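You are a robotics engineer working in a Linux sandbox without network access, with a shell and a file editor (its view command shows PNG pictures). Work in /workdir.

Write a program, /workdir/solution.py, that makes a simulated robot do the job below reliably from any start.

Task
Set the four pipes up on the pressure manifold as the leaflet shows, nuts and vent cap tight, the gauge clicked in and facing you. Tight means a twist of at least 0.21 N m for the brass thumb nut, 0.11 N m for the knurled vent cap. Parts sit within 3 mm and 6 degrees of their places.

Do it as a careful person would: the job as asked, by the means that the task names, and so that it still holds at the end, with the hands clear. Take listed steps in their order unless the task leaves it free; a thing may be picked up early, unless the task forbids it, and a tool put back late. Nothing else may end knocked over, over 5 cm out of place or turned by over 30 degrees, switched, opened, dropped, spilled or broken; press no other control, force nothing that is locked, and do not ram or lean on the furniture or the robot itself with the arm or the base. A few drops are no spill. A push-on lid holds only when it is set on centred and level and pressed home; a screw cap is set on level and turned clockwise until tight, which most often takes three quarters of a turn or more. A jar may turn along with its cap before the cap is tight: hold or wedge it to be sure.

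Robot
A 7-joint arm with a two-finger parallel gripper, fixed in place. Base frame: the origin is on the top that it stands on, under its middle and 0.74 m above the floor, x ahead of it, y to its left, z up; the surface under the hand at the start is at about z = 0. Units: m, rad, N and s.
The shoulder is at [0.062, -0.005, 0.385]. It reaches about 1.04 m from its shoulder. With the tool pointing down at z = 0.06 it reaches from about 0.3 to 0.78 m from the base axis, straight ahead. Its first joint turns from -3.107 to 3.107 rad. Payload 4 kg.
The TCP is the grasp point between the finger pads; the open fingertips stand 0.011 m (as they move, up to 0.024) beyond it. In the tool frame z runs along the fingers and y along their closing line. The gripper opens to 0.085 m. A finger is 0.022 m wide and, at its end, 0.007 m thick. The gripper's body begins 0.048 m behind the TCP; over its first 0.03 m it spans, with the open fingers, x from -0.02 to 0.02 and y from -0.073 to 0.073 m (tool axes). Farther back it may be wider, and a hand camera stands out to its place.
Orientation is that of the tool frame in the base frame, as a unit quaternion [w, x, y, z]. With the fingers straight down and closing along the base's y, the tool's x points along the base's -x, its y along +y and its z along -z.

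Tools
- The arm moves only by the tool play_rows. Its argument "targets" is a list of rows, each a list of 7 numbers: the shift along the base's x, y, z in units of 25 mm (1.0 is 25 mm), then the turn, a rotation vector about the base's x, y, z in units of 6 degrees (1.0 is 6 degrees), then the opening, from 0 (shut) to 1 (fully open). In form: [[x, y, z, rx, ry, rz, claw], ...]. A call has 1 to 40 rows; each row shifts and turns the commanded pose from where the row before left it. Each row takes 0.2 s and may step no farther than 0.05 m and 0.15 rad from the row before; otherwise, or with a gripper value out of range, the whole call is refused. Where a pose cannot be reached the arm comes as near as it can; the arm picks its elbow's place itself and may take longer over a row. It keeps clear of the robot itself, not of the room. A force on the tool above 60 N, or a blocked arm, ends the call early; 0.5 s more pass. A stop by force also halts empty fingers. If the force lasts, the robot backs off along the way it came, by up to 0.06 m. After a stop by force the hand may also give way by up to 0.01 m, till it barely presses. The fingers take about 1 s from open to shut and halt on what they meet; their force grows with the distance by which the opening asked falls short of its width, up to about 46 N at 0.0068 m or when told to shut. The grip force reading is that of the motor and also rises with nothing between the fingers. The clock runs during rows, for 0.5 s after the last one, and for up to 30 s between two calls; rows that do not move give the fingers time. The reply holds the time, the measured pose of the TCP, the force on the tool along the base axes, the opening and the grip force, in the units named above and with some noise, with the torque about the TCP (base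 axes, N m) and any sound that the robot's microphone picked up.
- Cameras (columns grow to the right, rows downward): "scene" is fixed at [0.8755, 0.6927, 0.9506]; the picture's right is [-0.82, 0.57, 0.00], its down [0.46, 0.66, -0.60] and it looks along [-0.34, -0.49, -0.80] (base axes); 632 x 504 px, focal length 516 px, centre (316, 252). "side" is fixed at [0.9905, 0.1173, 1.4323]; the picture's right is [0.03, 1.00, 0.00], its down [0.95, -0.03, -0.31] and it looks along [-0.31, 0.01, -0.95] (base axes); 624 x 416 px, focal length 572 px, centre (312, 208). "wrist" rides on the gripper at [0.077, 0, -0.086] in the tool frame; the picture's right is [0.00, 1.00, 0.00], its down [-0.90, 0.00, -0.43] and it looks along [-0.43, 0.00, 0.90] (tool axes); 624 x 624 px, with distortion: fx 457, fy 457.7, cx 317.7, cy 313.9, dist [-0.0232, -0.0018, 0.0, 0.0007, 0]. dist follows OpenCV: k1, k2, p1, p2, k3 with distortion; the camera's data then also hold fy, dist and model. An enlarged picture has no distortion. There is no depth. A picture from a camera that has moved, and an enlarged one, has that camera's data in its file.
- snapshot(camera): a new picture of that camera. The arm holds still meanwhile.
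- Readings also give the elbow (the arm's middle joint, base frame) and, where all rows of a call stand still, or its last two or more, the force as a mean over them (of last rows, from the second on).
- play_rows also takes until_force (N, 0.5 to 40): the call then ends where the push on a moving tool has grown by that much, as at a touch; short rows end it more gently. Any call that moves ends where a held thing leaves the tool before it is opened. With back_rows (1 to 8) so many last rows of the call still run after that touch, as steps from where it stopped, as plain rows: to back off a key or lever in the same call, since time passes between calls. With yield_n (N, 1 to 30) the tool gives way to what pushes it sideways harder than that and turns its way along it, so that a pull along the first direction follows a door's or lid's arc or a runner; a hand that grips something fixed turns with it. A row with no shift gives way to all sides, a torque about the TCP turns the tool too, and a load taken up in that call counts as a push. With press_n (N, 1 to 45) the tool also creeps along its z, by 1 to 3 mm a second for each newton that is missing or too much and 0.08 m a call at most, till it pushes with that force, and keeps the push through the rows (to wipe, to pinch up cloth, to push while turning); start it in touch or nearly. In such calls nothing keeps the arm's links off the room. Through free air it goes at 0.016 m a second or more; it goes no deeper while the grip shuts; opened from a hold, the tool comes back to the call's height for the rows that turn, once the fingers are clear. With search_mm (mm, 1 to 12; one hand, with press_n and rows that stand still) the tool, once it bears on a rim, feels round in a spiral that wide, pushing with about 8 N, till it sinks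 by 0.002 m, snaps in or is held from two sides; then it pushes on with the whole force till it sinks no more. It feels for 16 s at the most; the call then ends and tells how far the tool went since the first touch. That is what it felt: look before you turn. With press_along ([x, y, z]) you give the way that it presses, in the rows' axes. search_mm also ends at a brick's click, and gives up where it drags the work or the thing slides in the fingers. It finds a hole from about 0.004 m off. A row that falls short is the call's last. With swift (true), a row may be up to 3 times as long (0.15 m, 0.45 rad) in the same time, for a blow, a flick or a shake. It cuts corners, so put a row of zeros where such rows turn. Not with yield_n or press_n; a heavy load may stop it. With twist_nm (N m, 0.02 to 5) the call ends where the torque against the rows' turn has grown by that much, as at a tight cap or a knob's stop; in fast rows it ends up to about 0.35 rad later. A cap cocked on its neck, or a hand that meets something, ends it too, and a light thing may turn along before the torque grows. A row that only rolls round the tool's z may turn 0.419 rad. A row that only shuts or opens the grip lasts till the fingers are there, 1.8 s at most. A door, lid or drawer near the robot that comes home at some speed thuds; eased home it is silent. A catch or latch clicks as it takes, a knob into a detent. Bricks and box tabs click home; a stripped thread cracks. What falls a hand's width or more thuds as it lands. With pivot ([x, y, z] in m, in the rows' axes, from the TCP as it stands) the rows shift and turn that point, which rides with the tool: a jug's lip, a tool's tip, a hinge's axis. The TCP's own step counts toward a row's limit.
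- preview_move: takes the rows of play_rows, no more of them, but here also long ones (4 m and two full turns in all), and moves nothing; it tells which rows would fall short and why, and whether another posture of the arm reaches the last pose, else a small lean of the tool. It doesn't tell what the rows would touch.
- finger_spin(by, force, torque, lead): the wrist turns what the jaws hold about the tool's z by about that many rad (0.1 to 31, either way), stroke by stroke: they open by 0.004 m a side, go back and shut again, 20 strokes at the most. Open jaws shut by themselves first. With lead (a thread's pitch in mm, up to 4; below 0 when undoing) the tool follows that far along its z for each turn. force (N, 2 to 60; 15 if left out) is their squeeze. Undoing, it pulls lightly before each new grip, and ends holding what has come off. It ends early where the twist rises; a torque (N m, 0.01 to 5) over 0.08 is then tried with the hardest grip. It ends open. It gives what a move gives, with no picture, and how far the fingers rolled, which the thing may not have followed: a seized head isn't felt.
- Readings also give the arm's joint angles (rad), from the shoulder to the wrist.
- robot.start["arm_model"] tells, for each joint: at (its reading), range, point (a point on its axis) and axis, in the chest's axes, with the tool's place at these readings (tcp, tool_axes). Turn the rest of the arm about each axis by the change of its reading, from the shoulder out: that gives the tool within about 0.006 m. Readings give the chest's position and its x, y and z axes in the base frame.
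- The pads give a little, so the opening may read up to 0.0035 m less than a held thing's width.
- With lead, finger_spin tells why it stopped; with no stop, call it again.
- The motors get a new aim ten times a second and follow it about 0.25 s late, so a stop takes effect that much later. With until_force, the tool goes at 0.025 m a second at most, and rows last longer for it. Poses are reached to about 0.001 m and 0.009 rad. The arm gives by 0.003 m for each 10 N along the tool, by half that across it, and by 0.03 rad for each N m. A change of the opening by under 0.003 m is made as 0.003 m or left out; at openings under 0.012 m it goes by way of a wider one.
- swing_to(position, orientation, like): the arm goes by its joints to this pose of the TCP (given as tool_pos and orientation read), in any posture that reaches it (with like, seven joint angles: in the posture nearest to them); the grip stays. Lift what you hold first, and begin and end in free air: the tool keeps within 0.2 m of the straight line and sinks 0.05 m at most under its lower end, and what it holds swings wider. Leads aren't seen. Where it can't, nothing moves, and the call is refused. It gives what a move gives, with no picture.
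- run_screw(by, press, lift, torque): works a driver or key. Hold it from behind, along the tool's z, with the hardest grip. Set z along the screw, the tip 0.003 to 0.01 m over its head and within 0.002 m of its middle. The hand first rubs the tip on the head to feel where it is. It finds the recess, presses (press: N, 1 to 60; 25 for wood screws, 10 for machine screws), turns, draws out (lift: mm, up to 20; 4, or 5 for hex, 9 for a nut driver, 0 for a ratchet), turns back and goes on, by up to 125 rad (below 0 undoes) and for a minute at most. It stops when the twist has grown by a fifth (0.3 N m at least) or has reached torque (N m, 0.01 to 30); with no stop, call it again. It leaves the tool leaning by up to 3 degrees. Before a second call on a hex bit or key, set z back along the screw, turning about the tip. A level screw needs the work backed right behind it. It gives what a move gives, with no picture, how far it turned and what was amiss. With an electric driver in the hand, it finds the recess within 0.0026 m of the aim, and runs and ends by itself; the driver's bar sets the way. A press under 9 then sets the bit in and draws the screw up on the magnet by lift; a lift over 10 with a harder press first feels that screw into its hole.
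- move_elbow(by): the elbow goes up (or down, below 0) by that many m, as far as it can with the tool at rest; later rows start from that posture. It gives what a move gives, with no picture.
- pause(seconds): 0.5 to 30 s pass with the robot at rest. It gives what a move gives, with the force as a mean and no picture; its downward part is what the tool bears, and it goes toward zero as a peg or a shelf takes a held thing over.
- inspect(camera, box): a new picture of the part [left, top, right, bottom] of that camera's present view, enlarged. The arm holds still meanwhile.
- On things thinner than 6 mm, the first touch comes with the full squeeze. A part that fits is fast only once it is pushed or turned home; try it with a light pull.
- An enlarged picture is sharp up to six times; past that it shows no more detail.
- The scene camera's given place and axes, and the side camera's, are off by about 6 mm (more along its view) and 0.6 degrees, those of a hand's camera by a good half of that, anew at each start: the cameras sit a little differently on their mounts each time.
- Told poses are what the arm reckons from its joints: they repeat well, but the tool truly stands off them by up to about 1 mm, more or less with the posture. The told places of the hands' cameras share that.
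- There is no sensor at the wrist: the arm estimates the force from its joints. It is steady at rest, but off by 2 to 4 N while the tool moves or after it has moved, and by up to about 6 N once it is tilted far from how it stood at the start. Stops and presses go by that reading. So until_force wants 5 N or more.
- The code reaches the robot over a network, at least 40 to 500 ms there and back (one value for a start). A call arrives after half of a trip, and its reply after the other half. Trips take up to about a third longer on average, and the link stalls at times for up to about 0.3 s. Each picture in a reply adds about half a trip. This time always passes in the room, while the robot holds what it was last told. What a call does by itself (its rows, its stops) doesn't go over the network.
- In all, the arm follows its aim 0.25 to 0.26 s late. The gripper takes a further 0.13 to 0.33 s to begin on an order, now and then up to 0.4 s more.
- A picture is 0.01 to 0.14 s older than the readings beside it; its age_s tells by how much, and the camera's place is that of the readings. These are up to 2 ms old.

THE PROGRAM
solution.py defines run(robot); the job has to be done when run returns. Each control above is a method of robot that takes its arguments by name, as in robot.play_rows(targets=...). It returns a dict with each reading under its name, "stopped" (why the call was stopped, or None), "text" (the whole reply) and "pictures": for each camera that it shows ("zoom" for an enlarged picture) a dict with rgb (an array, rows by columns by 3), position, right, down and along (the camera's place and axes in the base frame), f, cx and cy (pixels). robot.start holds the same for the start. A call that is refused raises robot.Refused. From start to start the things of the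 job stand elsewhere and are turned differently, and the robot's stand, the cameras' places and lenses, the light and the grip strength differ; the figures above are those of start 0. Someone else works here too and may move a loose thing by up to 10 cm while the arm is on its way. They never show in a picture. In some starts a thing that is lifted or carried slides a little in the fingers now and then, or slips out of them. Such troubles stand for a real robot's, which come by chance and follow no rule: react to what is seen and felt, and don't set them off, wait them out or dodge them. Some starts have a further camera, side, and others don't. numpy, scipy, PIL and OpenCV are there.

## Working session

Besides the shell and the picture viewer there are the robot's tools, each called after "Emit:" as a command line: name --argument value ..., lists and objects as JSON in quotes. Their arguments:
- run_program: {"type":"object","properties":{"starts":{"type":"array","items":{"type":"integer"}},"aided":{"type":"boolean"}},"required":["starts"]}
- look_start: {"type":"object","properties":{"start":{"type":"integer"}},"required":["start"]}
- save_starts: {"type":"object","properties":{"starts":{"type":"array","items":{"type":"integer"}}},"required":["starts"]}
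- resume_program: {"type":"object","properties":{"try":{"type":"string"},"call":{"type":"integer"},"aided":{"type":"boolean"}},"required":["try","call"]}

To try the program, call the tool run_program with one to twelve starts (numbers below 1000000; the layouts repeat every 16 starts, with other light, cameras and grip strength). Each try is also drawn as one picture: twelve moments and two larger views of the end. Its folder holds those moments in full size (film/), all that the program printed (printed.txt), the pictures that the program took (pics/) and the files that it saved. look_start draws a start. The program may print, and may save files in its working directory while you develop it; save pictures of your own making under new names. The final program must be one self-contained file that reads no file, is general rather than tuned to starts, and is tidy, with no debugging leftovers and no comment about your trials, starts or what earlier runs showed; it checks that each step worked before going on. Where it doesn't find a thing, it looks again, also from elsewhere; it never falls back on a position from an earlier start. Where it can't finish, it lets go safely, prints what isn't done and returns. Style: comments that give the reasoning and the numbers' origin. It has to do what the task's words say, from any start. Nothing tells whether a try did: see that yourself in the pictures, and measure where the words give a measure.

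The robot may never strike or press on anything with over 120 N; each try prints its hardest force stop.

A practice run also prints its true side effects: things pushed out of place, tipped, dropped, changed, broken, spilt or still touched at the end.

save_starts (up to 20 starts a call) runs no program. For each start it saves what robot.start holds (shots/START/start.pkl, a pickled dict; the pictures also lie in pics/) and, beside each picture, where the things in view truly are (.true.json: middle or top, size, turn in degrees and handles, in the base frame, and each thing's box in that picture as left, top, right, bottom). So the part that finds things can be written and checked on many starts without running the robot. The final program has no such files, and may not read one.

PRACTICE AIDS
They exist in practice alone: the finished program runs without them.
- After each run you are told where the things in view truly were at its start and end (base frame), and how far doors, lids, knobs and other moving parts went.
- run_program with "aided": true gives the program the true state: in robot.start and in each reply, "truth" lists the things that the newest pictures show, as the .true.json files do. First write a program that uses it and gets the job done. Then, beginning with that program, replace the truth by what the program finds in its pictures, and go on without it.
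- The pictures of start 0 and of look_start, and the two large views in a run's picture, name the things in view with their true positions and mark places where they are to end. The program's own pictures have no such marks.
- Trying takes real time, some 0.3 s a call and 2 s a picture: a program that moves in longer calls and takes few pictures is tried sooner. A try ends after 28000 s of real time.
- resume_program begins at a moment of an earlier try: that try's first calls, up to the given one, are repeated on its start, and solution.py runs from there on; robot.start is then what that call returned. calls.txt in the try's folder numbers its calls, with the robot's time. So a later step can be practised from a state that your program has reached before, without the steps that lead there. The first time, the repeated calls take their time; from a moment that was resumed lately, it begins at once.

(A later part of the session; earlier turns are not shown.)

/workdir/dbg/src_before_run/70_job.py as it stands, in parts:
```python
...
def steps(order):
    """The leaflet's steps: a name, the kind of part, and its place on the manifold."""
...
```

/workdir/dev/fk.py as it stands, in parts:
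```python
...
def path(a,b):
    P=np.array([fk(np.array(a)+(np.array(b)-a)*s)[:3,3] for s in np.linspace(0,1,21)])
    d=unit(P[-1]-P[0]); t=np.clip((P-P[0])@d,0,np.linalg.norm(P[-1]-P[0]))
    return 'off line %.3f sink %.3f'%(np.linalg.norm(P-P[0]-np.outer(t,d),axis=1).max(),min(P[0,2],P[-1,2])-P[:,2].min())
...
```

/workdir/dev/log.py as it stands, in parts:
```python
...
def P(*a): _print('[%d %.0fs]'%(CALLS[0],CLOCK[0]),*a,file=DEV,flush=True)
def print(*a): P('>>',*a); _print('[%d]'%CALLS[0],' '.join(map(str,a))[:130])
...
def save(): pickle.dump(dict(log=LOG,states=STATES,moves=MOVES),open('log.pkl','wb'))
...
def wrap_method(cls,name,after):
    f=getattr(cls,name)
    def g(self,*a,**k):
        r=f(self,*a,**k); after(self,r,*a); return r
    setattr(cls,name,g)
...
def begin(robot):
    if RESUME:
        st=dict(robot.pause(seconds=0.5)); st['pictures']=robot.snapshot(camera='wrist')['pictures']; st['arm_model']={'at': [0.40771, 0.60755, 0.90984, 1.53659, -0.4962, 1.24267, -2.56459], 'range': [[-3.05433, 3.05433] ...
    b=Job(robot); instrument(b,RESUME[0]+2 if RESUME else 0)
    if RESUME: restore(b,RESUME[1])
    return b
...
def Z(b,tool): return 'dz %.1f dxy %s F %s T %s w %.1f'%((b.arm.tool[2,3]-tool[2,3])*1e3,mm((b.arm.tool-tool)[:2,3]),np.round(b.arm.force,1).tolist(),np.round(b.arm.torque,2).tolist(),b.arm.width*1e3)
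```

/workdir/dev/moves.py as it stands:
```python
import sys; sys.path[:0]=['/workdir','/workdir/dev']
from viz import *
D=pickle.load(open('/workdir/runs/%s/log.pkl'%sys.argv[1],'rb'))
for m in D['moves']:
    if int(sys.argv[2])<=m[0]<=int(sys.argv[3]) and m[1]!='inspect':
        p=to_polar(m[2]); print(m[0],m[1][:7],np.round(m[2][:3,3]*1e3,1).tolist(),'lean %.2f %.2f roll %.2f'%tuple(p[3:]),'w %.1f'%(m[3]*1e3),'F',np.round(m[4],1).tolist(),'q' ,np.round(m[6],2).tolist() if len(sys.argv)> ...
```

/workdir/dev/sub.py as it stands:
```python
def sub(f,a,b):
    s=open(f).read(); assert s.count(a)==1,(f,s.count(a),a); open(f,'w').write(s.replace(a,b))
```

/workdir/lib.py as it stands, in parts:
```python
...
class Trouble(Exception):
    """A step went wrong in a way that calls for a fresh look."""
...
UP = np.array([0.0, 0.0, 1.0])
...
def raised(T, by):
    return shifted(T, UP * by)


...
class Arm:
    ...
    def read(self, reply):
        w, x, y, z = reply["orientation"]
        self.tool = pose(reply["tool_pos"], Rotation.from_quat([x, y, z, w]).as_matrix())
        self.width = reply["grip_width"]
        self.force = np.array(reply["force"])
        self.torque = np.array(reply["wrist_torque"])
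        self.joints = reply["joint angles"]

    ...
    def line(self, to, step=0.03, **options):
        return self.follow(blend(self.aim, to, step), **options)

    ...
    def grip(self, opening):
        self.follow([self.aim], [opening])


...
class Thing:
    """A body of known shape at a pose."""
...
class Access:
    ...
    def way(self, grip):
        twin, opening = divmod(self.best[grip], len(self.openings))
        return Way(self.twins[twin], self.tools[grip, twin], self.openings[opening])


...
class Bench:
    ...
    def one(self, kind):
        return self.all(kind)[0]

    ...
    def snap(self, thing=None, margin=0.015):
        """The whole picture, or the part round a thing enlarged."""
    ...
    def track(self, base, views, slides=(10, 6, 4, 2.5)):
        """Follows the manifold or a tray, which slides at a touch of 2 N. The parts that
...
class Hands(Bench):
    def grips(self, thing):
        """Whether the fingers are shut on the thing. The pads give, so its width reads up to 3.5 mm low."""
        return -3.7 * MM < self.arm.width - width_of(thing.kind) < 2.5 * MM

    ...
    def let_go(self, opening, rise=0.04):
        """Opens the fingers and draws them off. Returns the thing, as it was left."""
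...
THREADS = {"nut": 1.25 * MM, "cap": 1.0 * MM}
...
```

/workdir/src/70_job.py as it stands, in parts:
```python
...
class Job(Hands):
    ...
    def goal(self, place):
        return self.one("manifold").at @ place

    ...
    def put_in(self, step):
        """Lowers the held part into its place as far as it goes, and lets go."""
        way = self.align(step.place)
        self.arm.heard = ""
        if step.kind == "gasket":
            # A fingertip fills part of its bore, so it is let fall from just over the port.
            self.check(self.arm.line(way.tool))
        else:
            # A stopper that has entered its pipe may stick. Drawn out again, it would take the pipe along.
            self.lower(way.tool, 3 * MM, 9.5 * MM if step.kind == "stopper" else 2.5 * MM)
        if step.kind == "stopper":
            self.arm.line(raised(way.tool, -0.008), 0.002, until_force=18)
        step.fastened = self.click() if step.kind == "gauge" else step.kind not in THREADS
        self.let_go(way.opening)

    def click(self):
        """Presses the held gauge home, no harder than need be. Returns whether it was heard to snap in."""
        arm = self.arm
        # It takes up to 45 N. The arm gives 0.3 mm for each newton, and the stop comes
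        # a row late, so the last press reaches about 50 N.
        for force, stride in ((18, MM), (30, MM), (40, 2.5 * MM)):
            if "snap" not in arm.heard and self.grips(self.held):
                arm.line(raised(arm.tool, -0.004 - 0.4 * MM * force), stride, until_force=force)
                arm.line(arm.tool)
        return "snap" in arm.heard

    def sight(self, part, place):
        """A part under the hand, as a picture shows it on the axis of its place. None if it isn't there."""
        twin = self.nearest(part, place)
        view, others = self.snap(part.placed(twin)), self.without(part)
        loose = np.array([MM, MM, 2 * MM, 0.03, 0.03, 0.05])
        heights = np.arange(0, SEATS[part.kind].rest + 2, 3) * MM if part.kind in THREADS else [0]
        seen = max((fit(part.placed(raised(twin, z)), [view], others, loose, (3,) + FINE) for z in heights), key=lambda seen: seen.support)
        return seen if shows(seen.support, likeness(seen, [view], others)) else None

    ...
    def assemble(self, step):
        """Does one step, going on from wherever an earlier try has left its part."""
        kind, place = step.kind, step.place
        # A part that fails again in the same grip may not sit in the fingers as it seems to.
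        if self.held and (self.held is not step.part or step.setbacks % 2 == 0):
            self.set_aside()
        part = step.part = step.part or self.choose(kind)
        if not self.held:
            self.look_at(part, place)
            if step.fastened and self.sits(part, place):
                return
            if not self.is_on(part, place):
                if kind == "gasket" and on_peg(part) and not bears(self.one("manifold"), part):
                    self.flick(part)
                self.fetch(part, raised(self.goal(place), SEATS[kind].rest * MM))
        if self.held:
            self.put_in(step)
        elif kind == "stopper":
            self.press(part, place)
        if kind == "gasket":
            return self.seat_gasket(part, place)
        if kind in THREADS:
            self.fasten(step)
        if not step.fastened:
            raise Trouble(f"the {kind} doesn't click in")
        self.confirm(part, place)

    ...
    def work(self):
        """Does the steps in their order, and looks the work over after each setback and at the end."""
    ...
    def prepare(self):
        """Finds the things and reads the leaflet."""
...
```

```bash
cd /workdir && grep -n -B3 -A1 "left the" runs/044_start*/dev.txt | grep -v RECOVER | cut -c15-170 | head -90
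```

```text
50/dev.txt-5-[140 209s]   pushed, opening 52.0
50/dev.txt-6-[160 230s] examined gasket [652.1, -64.3, 16.4] tilt 22.2 err [0.1, -1.3, 0.4] tilt 22
50/dev.txt-7-[160 230s]   plan gasket lean 8 gap 7.0 > lean 30 goal
50/dev.txt:8:[172 249s]   STOP row 5: the held thing left the tool F [-0.1, 1.0, -0.9]
50/dev.txt:9:[172 249s] >> gasket on port 1: the arm stopped: stopped in row 5: the held thing left the tool; the commanded pose is now the measured one; tr

51/dev.txt-16-[195 283s]   pushed, opening 52.0
51/dev.txt-17-[205 293s] examined gasket [649.9, -146.3, 16.4] tilt 22.4 err [-0.1, 0.7, 0.4] tilt 22
51/dev.txt-18-[205 293s]   plan gasket lean 8 gap 7.0 > lean 30 goal
51/dev.txt:19:[214 307s]   STOP row 5: the held thing left the tool F [1.0, 1.8, 0.4]
51/dev.txt:20:[214 307s] >> gasket on port 2: the arm stopped: stopped in row 5: the held thing left the tool; the commanded pose is now the measured one; t

53/dev.txt-88-[580 842s] examined yellow pipe [816.3, -238.4, 45.0] tilt 0.2 err [-0.7, 0.6, 0.0] tilt 0
53/dev.txt-89-[580 842s]   plan yellow pipe lean 15 gap 7.0 > lean 15 goal
53/dev.txt-90-[591 856s]   in hand yellow pipe w 32.0 moved [-0.6, -0.1, 1.5] [-0.1, -0.0, -0.0] sup 0.68
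53/dev.txt:91:[593 859s]   STOP row 10: the held thing left the tool F [0.3, -0.4, -0.4]
53/dev.txt:92:[593 859s] >> yellow pipe on port 4: the arm stopped: stopped in row 10: the held thing left the tool; the commanded pose is now the measured 

53/dev.txt-134-[798 1164s] examined stopper [726.1, -97.4, 27.6] tilt 0.3 err [0.1, 0.6, -0.4] tilt 0
53/dev.txt-135-[798 1164s]   plan stopper lean 0 gap 7.0 > lean 0 goal
53/dev.txt-136-[808 1178s]   in hand stopper w 36.0 moved [-0.5, -0.4, 1.5] [-0.1, 0.0, 0.0] sup 0.92
53/dev.txt:137:[810 1182s]   STOP row 14: the held thing left the tool F [1.3, -0.3, -0.8]
53/dev.txt-138-[810 1182s]   SOUND [('heard', 'thud')]
53/dev.txt:139:[810 1182s] >> stopper on port 3: the arm stopped: stopped in row 14: the held thing left the tool; the commanded pose is now the measured on

55/dev.txt-107-[602 863s] == stopper on port 2 (real 1090 cpu 99 rss 337)
55/dev.txt-108-[611 873s] examined stopper [446.4, -449.5, 19.7] tilt 0.1 err [1.4, -0.5, -0.3] tilt 0
55/dev.txt-109-[611 873s]   plan stopper lean 0 gap 7.0 > lean 0 goal
55/dev.txt:110:[622 891s]   STOP row 5: the held thing left the tool F [0.7, 0.8, -0.4]
55/dev.txt:111:[622 891s] >> stopper on port 3: the arm stopped: stopped in row 5: the held thing left the tool; the commanded pose is now the measured one;

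58/dev.txt-31-[280 464s]   track gasket tray [0.8, 0.1] -0.12 sup 0.84
58/dev.txt-32-[280 464s] examined gasket [566.3, -185.1, 16.7] tilt 23.4 err [0.3, -0.1, -0.3] tilt 23
58/dev.txt-33-[280 464s]   plan gasket lean 8 gap 7.0 > lean 30 goal
58/dev.txt:34:[288 481s]   STOP row 5: the held thing left the tool F [-2.6, -1.0, -1.6]
58/dev.txt:35:[288 481s] >> gasket on port 3: the arm stopped: stopped in row 5: the held thing left the tool; the commanded pose is now the measured one; t

58/dev.txt-51-[367 621s] examined gasket [496.7, -182.3, 17.0] tilt 24.5 err [0.7, -0.3, 0.0] tilt 24
58/dev.txt-52-[367 621s]   plan gasket lean 11 gap 7.0 > lean 30 goal
58/dev.txt-53-[379 640s]   in hand gasket w 4.8 moved [-0.8, 0.4, -0.7] [-0.0, 0.4, -0.0] sup 0.84
58/dev.txt:54:[381 644s]   STOP row 10: the held thing left the tool F [-1.4, -0.5, -0.9]
58/dev.txt-55-[381 644s]   SOUND [('heard', 'thud')]
58/dev.txt:56:[381 644s] >> gasket on port 4: the arm stopped: stopped in row 10: the held thing left the tool; the commanded pose is now the measured one; 

62/dev.txt-31-[287 448s]   track gasket tray [-3.4, -0.9] 1.01 sup 0.76
62/dev.txt-32-[287 448s] examined gasket [260.8, -289.5, 17.3] tilt 25.5 err [-0.2, -1.5, 0.3] tilt 26
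62/dev.txt-33-[287 448s]   plan gasket lean 10 gap 7.0 > lean 30 goal
62/dev.txt:34:[300 473s]   STOP row 5: the held thing left the tool F [-0.3, 2.4, -1.0]
62/dev.txt:35:[300 473s] >> gasket on port 3: the arm stopped: stopped in row 5: the held thing left the tool; the commanded pose is now the measured one; t

64/dev.txt-139-[972 1503s] == left nut (real 2203 cpu 141 rss 453)
64/dev.txt-140-[980 1515s] examined nut [531.4, 544.6, 16.1] tilt 0.1 err [1.4, -0.4, 0.1] tilt 0
64/dev.txt-141-[980 1515s]   plan nut lean 15 gap 7.0 > lean 15 goal
64/dev.txt:142:[989 1532s]   STOP row 5: the held thing left the tool F [0.9, 0.2, 0.7]
64/dev.txt:143:[989 1532s] >> right nut, and both nuts tight: the arm stopped: stopped in row 5: the held thing left the tool; the commanded pose is now the
```

```bash
cd /workdir && python dev/moves.py 044_start61 177 193; grep -i -h "hardest" runs/044_start61/*.txt | head -3; ls runs/044_start61; sed -n 188,196p runs/044_start61/calls.txt | cut -c1-250
```

```text
178 play_ro [484.8, 57.5, 68.3] lean -0.00 0.00 roll -0.83 w 28.8 F [0.2, 0.7, -0.1] q  n 1
179 play_ro [484.4, 57.7, 69.4] lean 0.00 -0.00 roll -0.83 w 28.8 F [0.3, 0.8, -0.6] q  n 2
180 play_ro [485.2, 57.0, 68.8] lean 0.00 -0.00 roll -0.83 w 28.8 F [0.3, 0.8, -0.9] q  n 3
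181 play_ro [484.5, 58.0, 68.9] lean 0.00 -0.00 roll -0.84 w 28.8 F [0.0, 0.6, -0.6] q  n 3
182 play_ro [484.8, 58.3, 69.0] lean -0.01 0.00 roll -0.84 w 28.8 F [0.4, 0.0, -0.8] q  n 2
183 play_ro [484.7, 57.6, 61.2] lean -0.01 0.00 roll -0.84 w 28.8 F [1.1, 0.8, 1.3] q  12 n 11
184 play_ro [484.6, 57.7, 98.1] lean 0.00 -0.00 roll -0.83 w 28.8 F [1.3, 1.1, -1.5] q  n 5
186 preview [484.6, 57.7, 98.1] lean 0.00 -0.00 roll -0.83 w 28.8 F [1.3, 1.1, -1.5] q  n 19
187 play_ro [485.1, 57.9, 203.0] lean 0.00 0.00 roll 0.74 w 28.8 F [0.8, -0.3, -0.1] q  n 18
188 move_el [485.2, 57.9, 203.3] lean -0.00 0.00 roll 0.74 w 28.8 F [1.3, -0.5, -0.1] q  0.3 n 0
189 play_ro [484.6, 57.3, 87.4] lean 0.00 -0.00 roll 0.74 w 28.8 F [1.0, 0.3, -0.5] q  12 n 4
191 play_ro [485.2, 57.4, 68.5] lean 0.00 -0.00 roll 0.74 w 28.8 F [1.3, 0.8, 0.1] q  n 1
192 play_ro [485.4, 56.9, 48.7] lean 0.00 -0.00 roll 0.74 w 28.8 F [0.8, -0.4, -1.5] q  12 n 12
193 play_ro [485.2, 57.4, 98.2] lean 0.00 -0.00 roll 0.74 w 28.8 F [-0.3, 0.4, -1.6] q  n 7
calls.txt
dev.txt
film
film.png
log.pkl
pics
printed.txt
solution.py
188 259.5 s move_elbow
189 264.7 s play_rows
190 264.7 s inspect
191 265.6 s play_rows
192 268.7 s play_rows
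193 270.7 s play_rows
194 270.7 s inspect
195 271.1 s preview_move
196 273.7 s play_rows
```

```bash
cd /workdir && grep -c "passed its limit" runs/0{38,39,40,41,42,43,44}*/dev.txt | grep -v ":0"; python - <<'E'
import sys; sys.path.insert(0,'dev')
from sub import sub
sub('src/70_job.py','''        step.fastened = self.click() if step.kind == "gauge" else step.kind not in THREADS
        self.let_go(way.opening)
''','''        if step.kind == "gauge":
            self.click()
        step.fastened = step.kind not in THREADS
        self.let_go(way.opening)
''')
s=open('src/70_job.py').read(); a=s.index('    def click(self):'); b=s.index('    def sight(')
s=s[:a]+'''    def click(self):
        """Presses the held gauge till it is heard to snap in, which takes up to 45 N."""
        arm = self.arm
        for force in (20, 32, 45):
            if "snap" not in arm.heard and self.grips(self.held):
                arm.follow([arm.aim] * 15, press_n=force, press_along=[0, 0, -1])
                arm.aim = arm.tool
        if "snap" not in arm.heard:
            raise Trouble("the gauge doesn't click in")

'''+s[b:]
open('src/70_job.py','w').write(s)
sub('src/70_job.py','''        if not step.fastened:
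            raise Trouble(f"the {kind} doesn't click in")
        self.confirm''','''        self.confirm''')
E
cat > dev/t_gauge.py <<'E'
def run(robot):
    b=begin(robot); arm=b.arm
    try:
        prepare(b)
        for s in b.steps[:-1]:
            s.part=Thing(s.kind,b.goal(s.place)); s.part.seated=True; s.fastened=True
        g=b.steps[-1]
        f=arm.follow
        def follow(p,o=None,**k):
            t=arm.tool; r=f(p,o,**k)
            if 'press_n' in k: P('press',k,Z(b,t),arm.reply['text'][:0])
            return r
        arm.follow=follow
        Job.review=lambda b:None
        b.work(); print('DONE')
        part=g.part; tool=LASTGRIP[0]; op=0.062
        for k in (dict(press_n=45),dict(press_n=45,yield_n=3)):
            arm.line(raised(tool,0.04)); arm.line(tool,0.004); arm.grip(0); t=arm.tool
            arm.follow([arm.aim]*15,press_along=[0,0,-1],**k); P(arm.reply['text'][:400])
            arm.aim=arm.tool; arm.grip(op); P('opened',Z(b,t)); arm.line(raised(arm.aim,0.04)); b.track(b.one('manifold'),[b.snap()])
    except Trouble as e: print('GIVING UP',e)
    finally: save()
LASTGRIP=[0]
wrap_method(Job,'click',lambda b,r:LASTGRIP.__setitem__(0,b.arm.tool))
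E
python build.py dev/t_gauge.py
```

```text
runs/044_start61/dev.txt:1
```

Emit:
run_program --starts '[50,55,58,64]' --aided true

```text
start 50: the program ran to its end; ended at 302 s after 201 calls; force stops 0; side effects: hm manifold is still touched; hm gauge is still touched; picture: runs/045_start50/film.png
truly, at the start (base frame, m): pressure manifold middle [0.523, 0.17, 0.077], turned 135.0 degrees; flat gasket middle [0.771, 0.085, 0.022], turned 135.0 degrees; blue test pipe middle [0.848, 0.053, 0.053], turned -16.0 degrees; brass stopper middle [0.722, 0.203, 0.02], turned 117.0 degrees; flat gasket middle [0.721, 0.036, 0.022], turned 135.0 degrees; green test pipe middle [0.947, -0.126, 0.045], turned 154.0 degrees; brass stopper middle [0.774, -0.017, 0.028], turned 135.0 degrees; flat gasket middle [0.672, -0.014, 0.022], turned 135.0 degrees; black test pipe middle [0.646, 0.265, 0.045], turned -41.0 degrees; brass stopper middle [0.747, -0.081, 0.028], turned 48.0 degrees; flat gasket middle [0.622, -0.063, 0.022], turned 135.0 degrees; yellow test pipe middle [0.752, -0.254, 0.045], turned 140.0 degrees; brass stopper middle [0.85, -0.226, 0.02], turned -167.0 degrees; clamp yoke middle [0.347, 0.359, 0.025], turned -135.0 degrees; brass thumb nut middle [0.514, 0.324, 0.008], turned -20.0 degrees; brass thumb nut middle [0.297, 0.446, 0.017], turned -171.0 degrees
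truly, at the end (base frame, m): pressure manifold middle [0.523, 0.168, 0.077], turned 134.0 degrees; flat gasket middle [0.771, 0.085, 0.022], turned 135.0 degrees; blue test pipe middle [0.848, 0.053, 0.053], turned -16.0 degrees; brass stopper middle [0.722, 0.203, 0.02], turned 117.0 degrees; flat gasket middle [0.721, 0.036, 0.022], turned 135.0 degrees; green test pipe middle [0.947, -0.126, 0.045], turned 154.0 degrees; brass stopper middle [0.774, -0.017, 0.028], turned 135.0 degrees; flat gasket middle [0.672, -0.014, 0.022], turned 135.0 degrees; black test pipe middle [0.646, 0.265, 0.045], turned -41.0 degrees; brass stopper middle [0.747, -0.081, 0.028], turned 48.0 degrees; flat gasket middle [0.622, -0.063, 0.022], turned 135.0 degrees; yellow test pipe middle [0.752, -0.254, 0.045], turned 140.0 degrees; brass stopper middle [0.85, -0.226, 0.02], turned -167.0 degrees; clamp yoke middle [0.347, 0.359, 0.025], turned -135.0 degrees; brass thumb nut middle [0.514, 0.324, 0.008], turned -20.0 degrees; brass thumb nut middle [0.297, 0.446, 0.017], turned -172.0 degrees
[187] DONE

start 55: the program ran to its end; ended at 335 s after 230 calls; force stops 0; side effects: none; picture: runs/045_start55/film.png
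truly, at the start (base frame, m): pressure manifold middle [0.49, 0.05, 0.077], turned 90.0 degrees; flat gasket middle [0.605, -0.185, 0.022], turned 90.0 degrees; blue test pipe middle [0.674, -0.368, 0.045], turned -54.0 degrees; brass stopper middle [0.501, -0.405, 0.019], turned 178.0 degrees; flat gasket middle [0.535, -0.185, 0.022], turned 90.0 degrees; green test pipe middle [0.509, -0.12, 0.045], turned -107.0 degrees; brass stopper middle [0.535, -0.26, 0.028], turned 90.0 degrees; flat gasket middle [0.465, -0.185, 0.022], turned 90.0 degrees; black test pipe middle [0.642, 0.085, 0.045], turned 120.0 degrees; brass stopper middle [0.463, -0.276, 0.028], turned 169.0 degrees; flat gasket middle [0.395, -0.185, 0.022], turned 90.0 degrees; yellow test pipe middle [0.619, -0.069, 0.045], turned -89.0 degrees; brass stopper middle [0.445, -0.449, 0.02], turned -108.0 degrees; clamp yoke middle [0.528, 0.302, 0.025], turned -176.0 degrees; brass thumb nut middle [0.633, 0.369, 0.016], turned -137.0 degrees; brass thumb nut middle [0.521, 0.364, 0.016], turned -117.0 degrees
truly, at the end (base frame, m): pressure manifold middle [0.49, 0.05, 0.077], turned 90.0 degrees; flat gasket middle [0.605, -0.185, 0.022], turned 90.0 degrees; blue test pipe middle [0.674, -0.368, 0.045], turned -54.0 degrees; brass stopper middle [0.501, -0.405, 0.019], turned 178.0 degrees; flat gasket middle [0.535, -0.185, 0.022], turned 90.0 degrees; green test pipe middle [0.508, -0.121, 0.045], turned -109.0 degrees; brass stopper middle [0.535, -0.26, 0.028], turned 90.0 degrees; flat gasket middle [0.465, -0.185, 0.022], turned 90.0 degrees; black test pipe middle [0.642, 0.085, 0.045], turned 120.0 degrees; brass stopper middle [0.463, -0.276, 0.028], turned 169.0 degrees;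 flat gasket middle [0.395, -0.185, 0.022], turned 90.0 degrees; yellow test pipe middle [0.619, -0.069, 0.045], turned -89.0 degrees; brass stopper middle [0.445, -0.449, 0.02], turned -108.0 degrees; clamp yoke middle [0.527, 0.302, 0.025], turned -176.0 degrees; brass thumb nut middle [0.632, 0.369, 0.016], turned -137.0 degrees; brass thumb nut middle [0.521, 0.365, 0.016], turned -117.0 degrees
[216] DONE

start 58: the program ran to its end; ended at 373 s after 232 calls; force stops 1, the hardest at 60 N; side effects: none; picture: runs/045_start58/film.png
truly, at the start (base frame, m): pressure manifold middle [0.504, 0.065, 0.077], turned 94.0 degrees; flat gasket middle [0.605, -0.185, 0.022], turned 90.0 degrees; blue test pipe middle [0.357, -0.431, 0.045], turned 136.0 degrees; brass stopper middle [0.6, -0.465, 0.02], turned 165.0 degrees; flat gasket middle [0.535, -0.185, 0.022], turned 90.0 degrees; green test pipe middle [0.513, -0.41, 0.045], turned -93.0 degrees; brass stopper middle [0.535, -0.26, 0.028], turned 90.0 degrees; flat gasket middle [0.465, -0.185, 0.022], turned 90.0 degrees; black test pipe middle [0.423, -0.338, 0.053], turned 120.0 degrees; brass stopper middle [0.442, -0.248, 0.028], turned 110.0 degrees; flat gasket middle [0.395, -0.185, 0.022], turned 90.0 degrees; yellow test pipe middle [0.608, -0.057, 0.045], turned 125.0 degrees; brass stopper middle [0.687, -0.329, 0.02], turned 109.0 degrees; clamp yoke middle [0.53, 0.315, 0.025], turned -168.0 degrees; brass thumb nut middle [0.632, 0.033, 0.008], turned -169.0 degrees; brass thumb nut middle [0.549, 0.416, 0.016], turned 102.0 degrees
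truly, at the end (base frame, m): pressure manifold middle [0.504, 0.065, 0.077], turned 94.0 degrees; flat gasket middle [0.605, -0.185, 0.022], turned 90.0 degrees; blue test pipe middle [0.357, -0.431, 0.045], turned 136.0 degrees; brass stopper middle [0.6, -0.465, 0.02], turned 165.0 degrees; flat gasket middle [0.535, -0.185, 0.022], turned 90.0 degrees; green test pipe middle [0.513, -0.41, 0.045], turned -93.0 degrees; brass stopper middle [0.535, -0.26, 0.028], turned 90.0 degrees; flat gasket middle [0.465, -0.185, 0.022], turned 90.0 degrees; black test pipe middle [0.423, -0.338, 0.053], turned 120.0 degrees; brass stopper middle [0.442, -0.248, 0.028], turned 110.0 degrees; flat gasket middle [0.395, -0.185, 0.022], turned 90.0 degrees; yellow test pipe middle [0.608, -0.057, 0.045], turned 125.0 degrees; brass stopper middle [0.687, -0.329, 0.02], turned 109.0 degrees; clamp yoke middle [0.53, 0.315, 0.025], turned -168.0 degrees; brass thumb nut middle [0.632, 0.033, 0.008], turned -169.0 degrees; brass thumb nut middle [0.549, 0.416, 0.016], turned 102.0 degrees
[218] DONE

start 64: the program ran to its end; ended at 331 s after 220 calls; force stops 0; side effects: hm manifold is still touched; picture: runs/045_start64/film.png
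truly, at the start (base frame, m): pressure manifold middle [0.507, 0.24, 0.077], turned 90.0 degrees; flat gasket middle [0.605, 0.015, 0.022], turned 90.0 degrees; blue test pipe middle [0.41, -0.096, 0.053], turned 16.0 degrees; brass stopper middle [0.648, -0.236, 0.02], turned 160.0 degrees; flat gasket middle [0.535, 0.015, 0.022], turned 90.0 degrees; green test pipe middle [0.429, -0.226, 0.045], turned 55.0 degrees; brass stopper middle [0.535, -0.06, 0.028], turned 90.0 degrees; flat gasket middle [0.465, 0.015, 0.022], turned 90.0 degrees; black test pipe middle [0.514, -0.256, 0.045], turned 76.0 degrees; brass stopper middle [0.473, -0.11, 0.028], turned 39.0 degrees; flat gasket middle [0.395, 0.015, 0.022], turned 90.0 degrees; yellow test pipe middle [0.289, -0.096, 0.015], turned 92.0 degrees; brass stopper middle [0.616, 0.118, 0.02], turned -135.0 degrees; clamp yoke middle [0.526, 0.494, 0.025], turned -178.0 degrees; brass thumb nut middle [0.534, 0.412, 0.008], turned -18.0 degrees; brass thumb nut middle [0.53, 0.545, 0.016], turned -176.0 degrees
truly, at the end (base frame, m): pressure manifold middle [0.506, 0.239, 0.077], turned 89.0 degrees; flat gasket middle [0.605, 0.015, 0.022], turned 90.0 degrees; blue test pipe middle [0.41, -0.096, 0.053], turned 16.0 degrees; brass stopper middle [0.648, -0.236, 0.02], turned 160.0 degrees; flat gasket middle [0.535, 0.015, 0.022], turned 90.0 degrees; green test pipe middle [0.429, -0.226, 0.045], turned 55.0 degrees; brass stopper middle [0.535, -0.06, 0.028], turned 90.0 degrees; flat gasket middle [0.465, 0.015, 0.022], turned 90.0 degrees; black test pipe middle [0.514, -0.256, 0.045], turned 76.0 degrees; brass stopper middle [0.473, -0.11, 0.028], turned 39.0 degrees; flat gasket middle [0.395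, 0.015, 0.022], turned 90.0 degrees; yellow test pipe middle [0.289, -0.096, 0.015], turned 92.0 degrees; brass stopper middle [0.616, 0.118, 0.02], turned -135.0 degrees; clamp yoke middle [0.527, 0.494, 0.025], turned -178.0 degrees; brass thumb nut middle [0.534, 0.412, 0.008], turned -18.0 degrees; brass thumb nut middle [0.531, 0.545, 0.016], turned -176.0 degrees
[206] DONE
```

```bash
cd /workdir; for s in 50 55 58 64; do echo "=== $s"; awk '/== survey/{f=1} f' runs/045_start$s/dev.txt | cut -c1-260; done
```

```text
=== 50
[121 166s] == survey (real 189 cpu 44 rss 337)
[129 176s] examined gauge [321.3, 581.8, 16.0] tilt 84.2 
[129 176s]   plan gauge lean 30 gap 7.0 > lean 60 station [208.0, 356.0, 12.0] tilt 0
[140 198s]   in hand gauge w 48.0 moved [-0.6, -0.4, 0.3] [0.0, 0.4, -0.0] sup 0.72
[144 209s]   in hand gauge w 48.0 moved [1.6, -0.1, -0.0] [-0.0, 0.5, 0.1] sup 0.69
[160 228s] examined gauge [208.5, 355.2, 47.4] tilt 0.2 
[160 228s]   plan gauge lean 0 gap 7.0 > lean 0 goal
[171 244s]   in hand gauge w 48.0 moved [0.2, 0.5, -0.1] [0.9, -0.1, -0.0] sup 0.86
[175 255s]   in hand gauge w 48.0 moved [-1.1, -0.7, -0.1] [0.1, -0.0, -0.0] sup 0.88
[176 255s]   track manifold [-0.2, 0.1] -0.01 sup 0.60
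[183 268s] press {'press_n': 20, 'press_along': [0, 0, -1]} dz -0.2 dxy [0.3, 0.1] F [-8.8, -1.0, 20.0] T [-0.35, 0.29, 0.01] w 48.0 
[184 272s]   SOUND [('heard', 'snap')]
[184 272s] press {'press_n': 32, 'press_along': [0, 0, -1]} dz -8.6 dxy [1.5, 1.6] F [-10.6, -0.8, 29.1] T [-0.28, 0.04, 0.05] w 47.6 
[187 276s]   confirm gauge aside 0.1 over 0.6 turned 0.4 sup 0.85 
[187 276s] == gauge (real 298 cpu 51 rss 337)
[187 276s] >> DONE
[191 286s] press {'press_along': [0, 0, -1], 'press_n': 45} dz -17.9 dxy [2.1, 1.8] F [-14.1, -1.3, 45.2] T [-0.14, 0.56, 0.03] w 50.0 
[191 286s] clock: 285.5
tool_pos: [0.6245, 0.122, 0.0486]
orientation: [0.004, 0.924, 0.383, 0.013]
force: [-14.1, -1.3, 45.2]
mean force: [-10.62, -1.18, 34.02]
wrist_torque: [-0.14, 0.56, 0.03]
grip_width: 0.05
gripper_force: 26.2
joint angles: [0.215, 1.047, 0.003, 1.384, 0.002, 0.686, 0.571]
elbow: [0.417, 0.0722, 0.5949]
joints allow a turn about the tool's z of: [4.363, -3.142]
chest position: [-0.0003
[192 288s] opened dz -17.5 dxy [2.4, 2.0] F [2.1, 0.9, 1.0] T [-0.16, 0.31, 0.06] w 61.6
[194 289s]   track manifold [-0.3, -0.6] -0.04 sup 0.67
[198 298s] press {'press_along': [0, 0, -1], 'press_n': 45, 'yield_n': 3} dz -7.7 dxy [0.5, 0.5] F [-2.7, 1.0, 45.7] T [-0.29, 0.18, 0.03] w 50.0 
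[198 298s] clock: 298.4
tool_pos: [0.6228, 0.1203, 0.0485]
orientation: [0.006, 0.924, 0.383, 0.012]
force: [-2.7, 1.0, 45.7]
mean force: [-3.45, -0.4, 35.06]
wrist_torque: [-0.29, 0.18, 0.03]
grip_width: 0.05
gripper_force: 28.0
joint angles: [0.209, 1.045, -0.005, 1.389, 0.016, 0.682, 0.564]
elbow: [0.4168, 0.07, 0.596]
joints allow a turn about the tool's z of: [4.363, -3.142]
chest position: [-0.0003, -0
[199 300s] opened dz -7.0 dxy [0.5, 0.9] F [0.2, 1.2, 1.4] T [-0.09, 0.11, 0.05] w 61.6
[201 302s]   track manifold [-1.3, -2.1] -0.45 sup 0.70
=== 55
[116 150s] == survey (real 169 cpu 46 rss 337)
[125 160s] examined gauge [595.3, 189.0, 10.4] tilt 90.0 
[125 160s]   plan gauge lean 0 gap 7.0 > lean 0 station [608.0, 164.0, 10.0] tilt 90
[135 178s]   in hand gauge w 48.0 moved [0.6, -0.6, -0.5] [-0.0, 0.4, 0.0] sup 0.82
[139 188s]   in hand gauge w 48.0 moved [-0.4, 0.7, 0.0] [0.1, 0.0, -0.0] sup 0.74
[155 206s] examined gauge [608.6, 200.6, 10.6] tilt 90.0 
[155 206s]   plan gauge lean 30 gap 7.0 > lean 60 station [422.0, 393.0, 12.0] tilt 0
[166 226s]   in hand gauge w 48.0 moved [-0.2, -1.1, -0.9] [-0.3, 0.4, 0.3] sup 0.78
[171 241s]   in hand gauge w 48.0 moved [1.5, 1.1, -0.9] [-0.0, -1.9, 0.1] sup 0.67
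[176 246s]   STOP row 5: force F [0.2, -0.5, 0.3]
[177 252s]   STOP row 3: it sank and bears again, or is held from two sides F [-1.5, -1.1, 0.3]
[177 252s] press {'press_n': 10, 'search_mm': 4, 'press_along': [0, 0, -1]} dz -14.0 dxy [-5.6, 0.4] F [-1.5, -1.1, 0.3] T [-0.01, -0.04, 0.41] w 48.0 
[189 267s]   track yoke tray [-0.8, 2.1] 0.06 sup 0.85
[189 267s] examined gauge [420.8, 391.9, 48.5] tilt 0.1 
[189 267s]   plan gauge lean 0 gap 7.0 > lean 0 goal
[200 281s]   in hand gauge w 48.0 moved [0.0, -0.4, -0.3] [-1.0, 0.3, -0.3] sup 0.91
[204 291s]   in hand gauge w 48.0 moved [0.4, 0.0, -0.6] [0.1, 0.0, -0.1] sup 0.92
[205 291s]   track manifold [-0.0, -0.1] -0.06 sup 0.69
[211 300s]   STOP row 10: force F [0.7, 2.9, 0.7]
[212 304s] press {'press_n': 20, 'press_along': [0, 0, -1]} dz -0.4 dxy [0.8, -0.4] F [-2.9, 2.6, 18.8] T [-0.36, 0.23, 0.09] w 48.0 
[213 307s]   SOUND [('heard', 'snap')]
[213 307s] press {'press_n': 32, 'press_along': [0, 0, -1]} dz -5.4 dxy [1.1, 0.2] F [-5.9, 2.2, 30.4] T [-0.09, 0.18, 0.1] w 47.6 
[216 310s]   confirm gauge aside 0.2 over 0.8 turned 0.3 sup 0.90 
[216 310s] == gauge (real 333 cpu 57 rss 337)
[216 310s] >> DONE
[220 320s] press {'press_along': [0, 0, -1], 'press_n': 45} dz -6.1 dxy [1.9, 0.1] F [-12.0, 4.7, 45.0] T [-1.27, 0.44, 0.15] w 48.0 
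[220 320s] clock: 319.6
tool_pos: [0.5277, -0.055, 0.066]
orientation: [0.01, 1.0, -0.003, 0.002]
force: [-12.0, 4.7, 45.0]
mean force: [-9.77, 4.15, 38.35]
wrist_torque: [-1.27, 0.44, 0.15]
grip_width: 0.048
gripper_force: 37.4
joint angles: [0.003, 0.88, 0.171, 1.785, -0.241, 0.49, 0.311]
elbow: [0.3851, -0.004, 0.652]
joints allow a turn about the tool's z of: [4.189, -3.84]
chest position: [-0.0003, -0.0
[221 322s] opened dz -5.8 dxy [1.8, 0.1] F [-0.3, 1.8, 1.4] T [-0.12, 0.03, 0.07] w 62.0
[223 323s]   track manifold [-0.2, 0.1] -0.11 sup 0.70
[227 333s] press {'press_along': [0, 0, -1], 'press_n': 45, 'yield_n': 3} dz -21.3 dxy [-1.4, -1.9] F [6.3, -1.7, 16.5] T [0.18, 0.47, -0.19] w 48.8 
[227 333s] clock: 332.7
tool_pos: [0.5273, -0.0569, 0.0492]
orientation: [0.052, 0.999, -0.002, -0.011]
force: [6.3, -1.7, 16.5]
mean force: [-0.3, 0.91, 32.67]
wrist_torque: [0.18, 0.47, -0.19]
grip_width: 0.0488
gripper_force: 28.7
joint angles: [0.11, 0.934, 0.255, 1.765, -0.209, 0.489, 0.229]
elbow: [0.3981, 0.032, 0.6339]
joints allow a turn about the tool's z of: [4.014, -4.014]
chest position: [-0.000
[228 334s] opened dz -21.2 dxy [-1.4, -1.9] F [1.2, 2.2, 0.7] T [-0.15, 0.03, 0.13] w 62.0
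[230 335s]   track manifold [0.1, -0.2] -0.06 sup 0.75
=== 58
[118 175s] == survey (real 190 cpu 45 rss 336)
[126 186s] examined gauge [540.2, 509.8, 13.8] tilt 84.5 
[126 186s]   plan gauge lean 16 gap 7.0 > lean 15 station [624.0, 148.0, 10.0] tilt 90
[136 206s]   in hand gauge w 48.0 moved [-0.1, 1.2, 0.4] [-0.0, 0.2, 0.2] sup 0.77
[141 220s]   in hand gauge w 48.0 moved [0.5, -0.8, -0.7] [-0.0, 0.1, 0.1] sup 0.79
[155 238s] examined gauge [624.5, 112.1, 10.3] tilt 90.0 
[155 238s]   plan gauge lean 30 gap 7.0 > lean 60 station [412.0, 389.0, 12.0] tilt 0
[166 259s]   in hand gauge w 48.0 moved [-0.3, 1.0, 0.6] [-0.0, 0.2, 0.0] sup 0.80
[171 272s]   in hand gauge w 48.0 moved [-0.2, -0.4, 0.2] [0.0, 0.2, -0.1] sup 0.74
[189 295s] examined gauge [413.8, 387.1, 48.4] tilt 0.2 
[189 295s]   plan gauge lean 0 gap 7.0 > lean 0 goal
[202 314s]   in hand gauge w 47.6 moved [-0.2, 0.2, 0.2] [0.3, 0.1, 0.0] sup 0.88
[206 325s]   in hand gauge w 47.6 moved [0.1, 0.4, -0.4] [0.1, -0.0, 0.1] sup 0.89
[207 325s]   track manifold [-0.2, 0.1] -0.04 sup 0.75
[213 336s]   STOP row 10: force F [-0.6, -0.5, -0.3]
[214 340s] press {'press_n': 20, 'press_along': [0, 0, -1]} dz -0.2 dxy [0.4, -0.1] F [-4.8, -0.3, 18.5] T [0.06, 0.17, 0.0] w 47.6 
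[215 344s]   SOUND [('heard', 'snap')]
[215 344s] press {'press_n': 32, 'press_along': [0, 0, -1]} dz -1.5 dxy [-0.2, 0.0] F [-10.2, -0.5, 31.6] T [-0.08, 0.06, -0.02] w 48.0 
[218 348s]   confirm gauge aside 0.2 over -0.1 turned 0.5 sup 0.87 
[218 348s] == gauge (real 359 cpu 55 rss 336)
[218 348s] >> DONE
[222 358s] press {'press_along': [0, 0, -1], 'press_n': 45} dz -29.3 dxy [4.0, 0.2] F [-11.6, 0.3, 45.1] T [0.13, -0.15, -0.11] w 49.7 
[222 358s] clock: 358.0
tool_pos: [0.5501, -0.0367, 0.0482]
orientation: [0.005, 0.999, 0.035, 0.005]
force: [-11.6, 0.3, 45.1]
mean force: [-8.59, -0.25, 32.08]
wrist_torque: [0.13, -0.15, -0.11]
grip_width: 0.0497
gripper_force: 24.5
joint angles: [-0.035, 0.935, 0.059, 1.714, -0.082, 0.483, 0.213]
elbow: [0.399, -0.017, 0.6341]
joints allow a turn about the tool's z of: [4.189, -3.84]
chest position: [-0.
[223 360s] opened dz -28.7 dxy [4.0, -0.2] F [-2.4, -0.1, 2.9] T [0.12, -0.28, -0.22] w 62.0
[225 361s]   track manifold [-0.0, -0.0] 0.0 sup 0.82
[229 370s]   STOP row 7: the force on the tool passed its limit at 60 N (the readings are from after the sto F [-1.2, -2.7, 1.7]
[229 370s] press {'press_along': [0, 0, -1], 'press_n': 45, 'yield_n': 3} dz -13.5 dxy [1.5, -0.3] F [-1.2, -2.7, 1.7] T [0.05, -0.14, -0.01] w 49.7 
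[229 370s] clock: 369.9
tool_pos: [0.5441, -0.0375, 0.0566]
orientation: [0.01, 0.999, 0.035, -0.002]
force: [-1.2, -2.7, 1.7]
mean force: [-6.31, -2.73, 23.42]
wrist_torque: [0.05, -0.14, -0.01]
grip_width: 0.0497
gripper_force: 28.8
joint angles: [-0.023, 0.916, 0.068, 1.719, -0.07, 0.511, 0.195]
elbow: [0.3941, -0.0129, 0.6409]
joints allow a turn about the tool's z of: [4.189, -3.84]
chest position: [0.0
[230 371s] opened dz -13.9 dxy [1.4, 0.2] F [-1.3, -1.3, -0.2] T [0.2, -0.24, 0.0] w 62.4
[232 372s]   track manifold [0.1, -0.1] 0.01 sup 0.78
=== 64
[112 151s] == survey (real 185 cpu 47 rss 339)
[120 160s] examined gauge [395.9, 603.1, 18.3] tilt 90.0 
[120 160s]   plan gauge lean 15 gap 7.0 > lean 15 station [384.0, 188.0, 10.0] tilt 90
[129 176s]   in hand gauge w 48.1 moved [0.6, 0.4, 0.4] [0.1, 0.1, 0.1] sup 0.60
[134 189s]   in hand gauge w 48.1 moved [-0.2, 0.1, 0.1] [0.2, 0.1, -0.0] sup 0.62
[148 206s] examined gauge [384.0, 223.4, 10.3] tilt 90.1 
[148 206s]   plan gauge lean 45 gap 7.0 > lean 45 station [424.0, 586.0, 12.0] tilt 0
[159 229s]   in hand gauge w 48.1 moved [-0.4, 1.1, 1.4] [-0.1, 0.2, 0.1] sup 0.82
[164 241s]   in hand gauge w 48.1 moved [-0.1, -0.8, 0.2] [0.0, 0.1, -0.0] sup 0.71
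[180 261s]   track yoke tray [-0.5, 0.7] -0.13 sup 0.63
[180 261s] examined gauge [424.5, 585.5, 47.4] tilt 0.2 
[180 261s]   plan gauge lean 0 gap 7.0 > lean 0 goal
[190 274s]   in hand gauge w 47.5 moved [0.2, 0.1, -0.2] [0.2, -0.2, 0.1] sup 0.87
[194 285s]   in hand gauge w 47.5 moved [-0.7, -0.4, -0.1] [-0.1, -0.0, 0.1] sup 0.85
[195 285s]   track manifold [-0.3, 0.4] 0.03 sup 0.58
[201 294s]   STOP row 10: force F [1.1, 0.4, 1.2]
[202 298s] press {'press_n': 20, 'press_along': [0, 0, -1]} dz -0.2 dxy [0.3, 0.1] F [-4.4, -1.3, 19.0] T [-0.21, 0.35, 0.27] w 47.5 
[203 302s]   SOUND [('heard', 'snap')]
[203 302s] press {'press_n': 32, 'press_along': [0, 0, -1]} dz -2.2 dxy [0.3, 0.1] F [-7.9, -3.3, 31.1] T [-0.11, 0.21, 0.18] w 47.5 
[206 305s]   confirm gauge aside 0.9 over 0.6 turned 0.2 sup 0.87 
[206 305s] == gauge (real 342 cpu 58 rss 339)
[206 305s] >> DONE
[210 315s] press {'press_along': [0, 0, -1], 'press_n': 45} dz -21.0 dxy [3.0, -0.1] F [-8.3, -5.3, 42.6] T [-0.09, 0.41, -0.06] w 49.7 
[210 315s] clock: 314.9
tool_pos: [0.5457, 0.1338, 0.0487]
orientation: [0.002, 1.0, -0.004, 0.01]
force: [-8.3, -5.3, 42.6]
mean force: [-7.69, -2.2, 34.04]
wrist_torque: [-0.09, 0.41, -0.06]
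grip_width: 0.0497
gripper_force: 28.1
joint angles: [0.344, 0.948, 0.113, 1.676, -0.169, 0.511, -0.136]
elbow: [0.3842, 0.1099, 0.6299]
joints allow a turn about the tool's z of: [3.665, -4.189]
chest position: [-0.00
[211 317s] opened dz -20.3 dxy [3.2, -0.4] F [1.7, 0.4, 1.4] T [0.0, 0.24, 0.1] w 62.8
[213 318s]   track manifold [-0.2, -0.9] -0.14 sup 0.73
[217 328s] press {'press_along': [0, 0, -1], 'press_n': 45, 'yield_n': 3} dz -14.5 dxy [1.7, 0.0] F [-1.9, -1.0, 43.9] T [-0.01, 0.01, 0.2] w 49.7 
[217 328s] clock: 328.1
tool_pos: [0.542, 0.1339, 0.0489]
orientation: [0.0, 1.0, -0.003, 0.006]
force: [-1.9, -1.0, 43.9]
mean force: [-3.5, -0.69, 35.15]
wrist_torque: [-0.01, 0.01, 0.2]
grip_width: 0.0497
gripper_force: 27.6
joint angles: [0.335, 0.946, 0.105, 1.681, -0.168, 0.513, -0.136]
elbow: [0.3839, 0.1069, 0.631]
joints allow a turn about the tool's z of: [3.665, -4.189]
chest position: [-0.0004, -
[218 330s] opened dz -14.0 dxy [1.8, 0.1] F [0.5, 1.4, 2.8] T [-0.13, 0.06, 0.11] w 61.6
[220 331s]   track manifold [-2.1, -0.7] -0.17 sup 0.59
```

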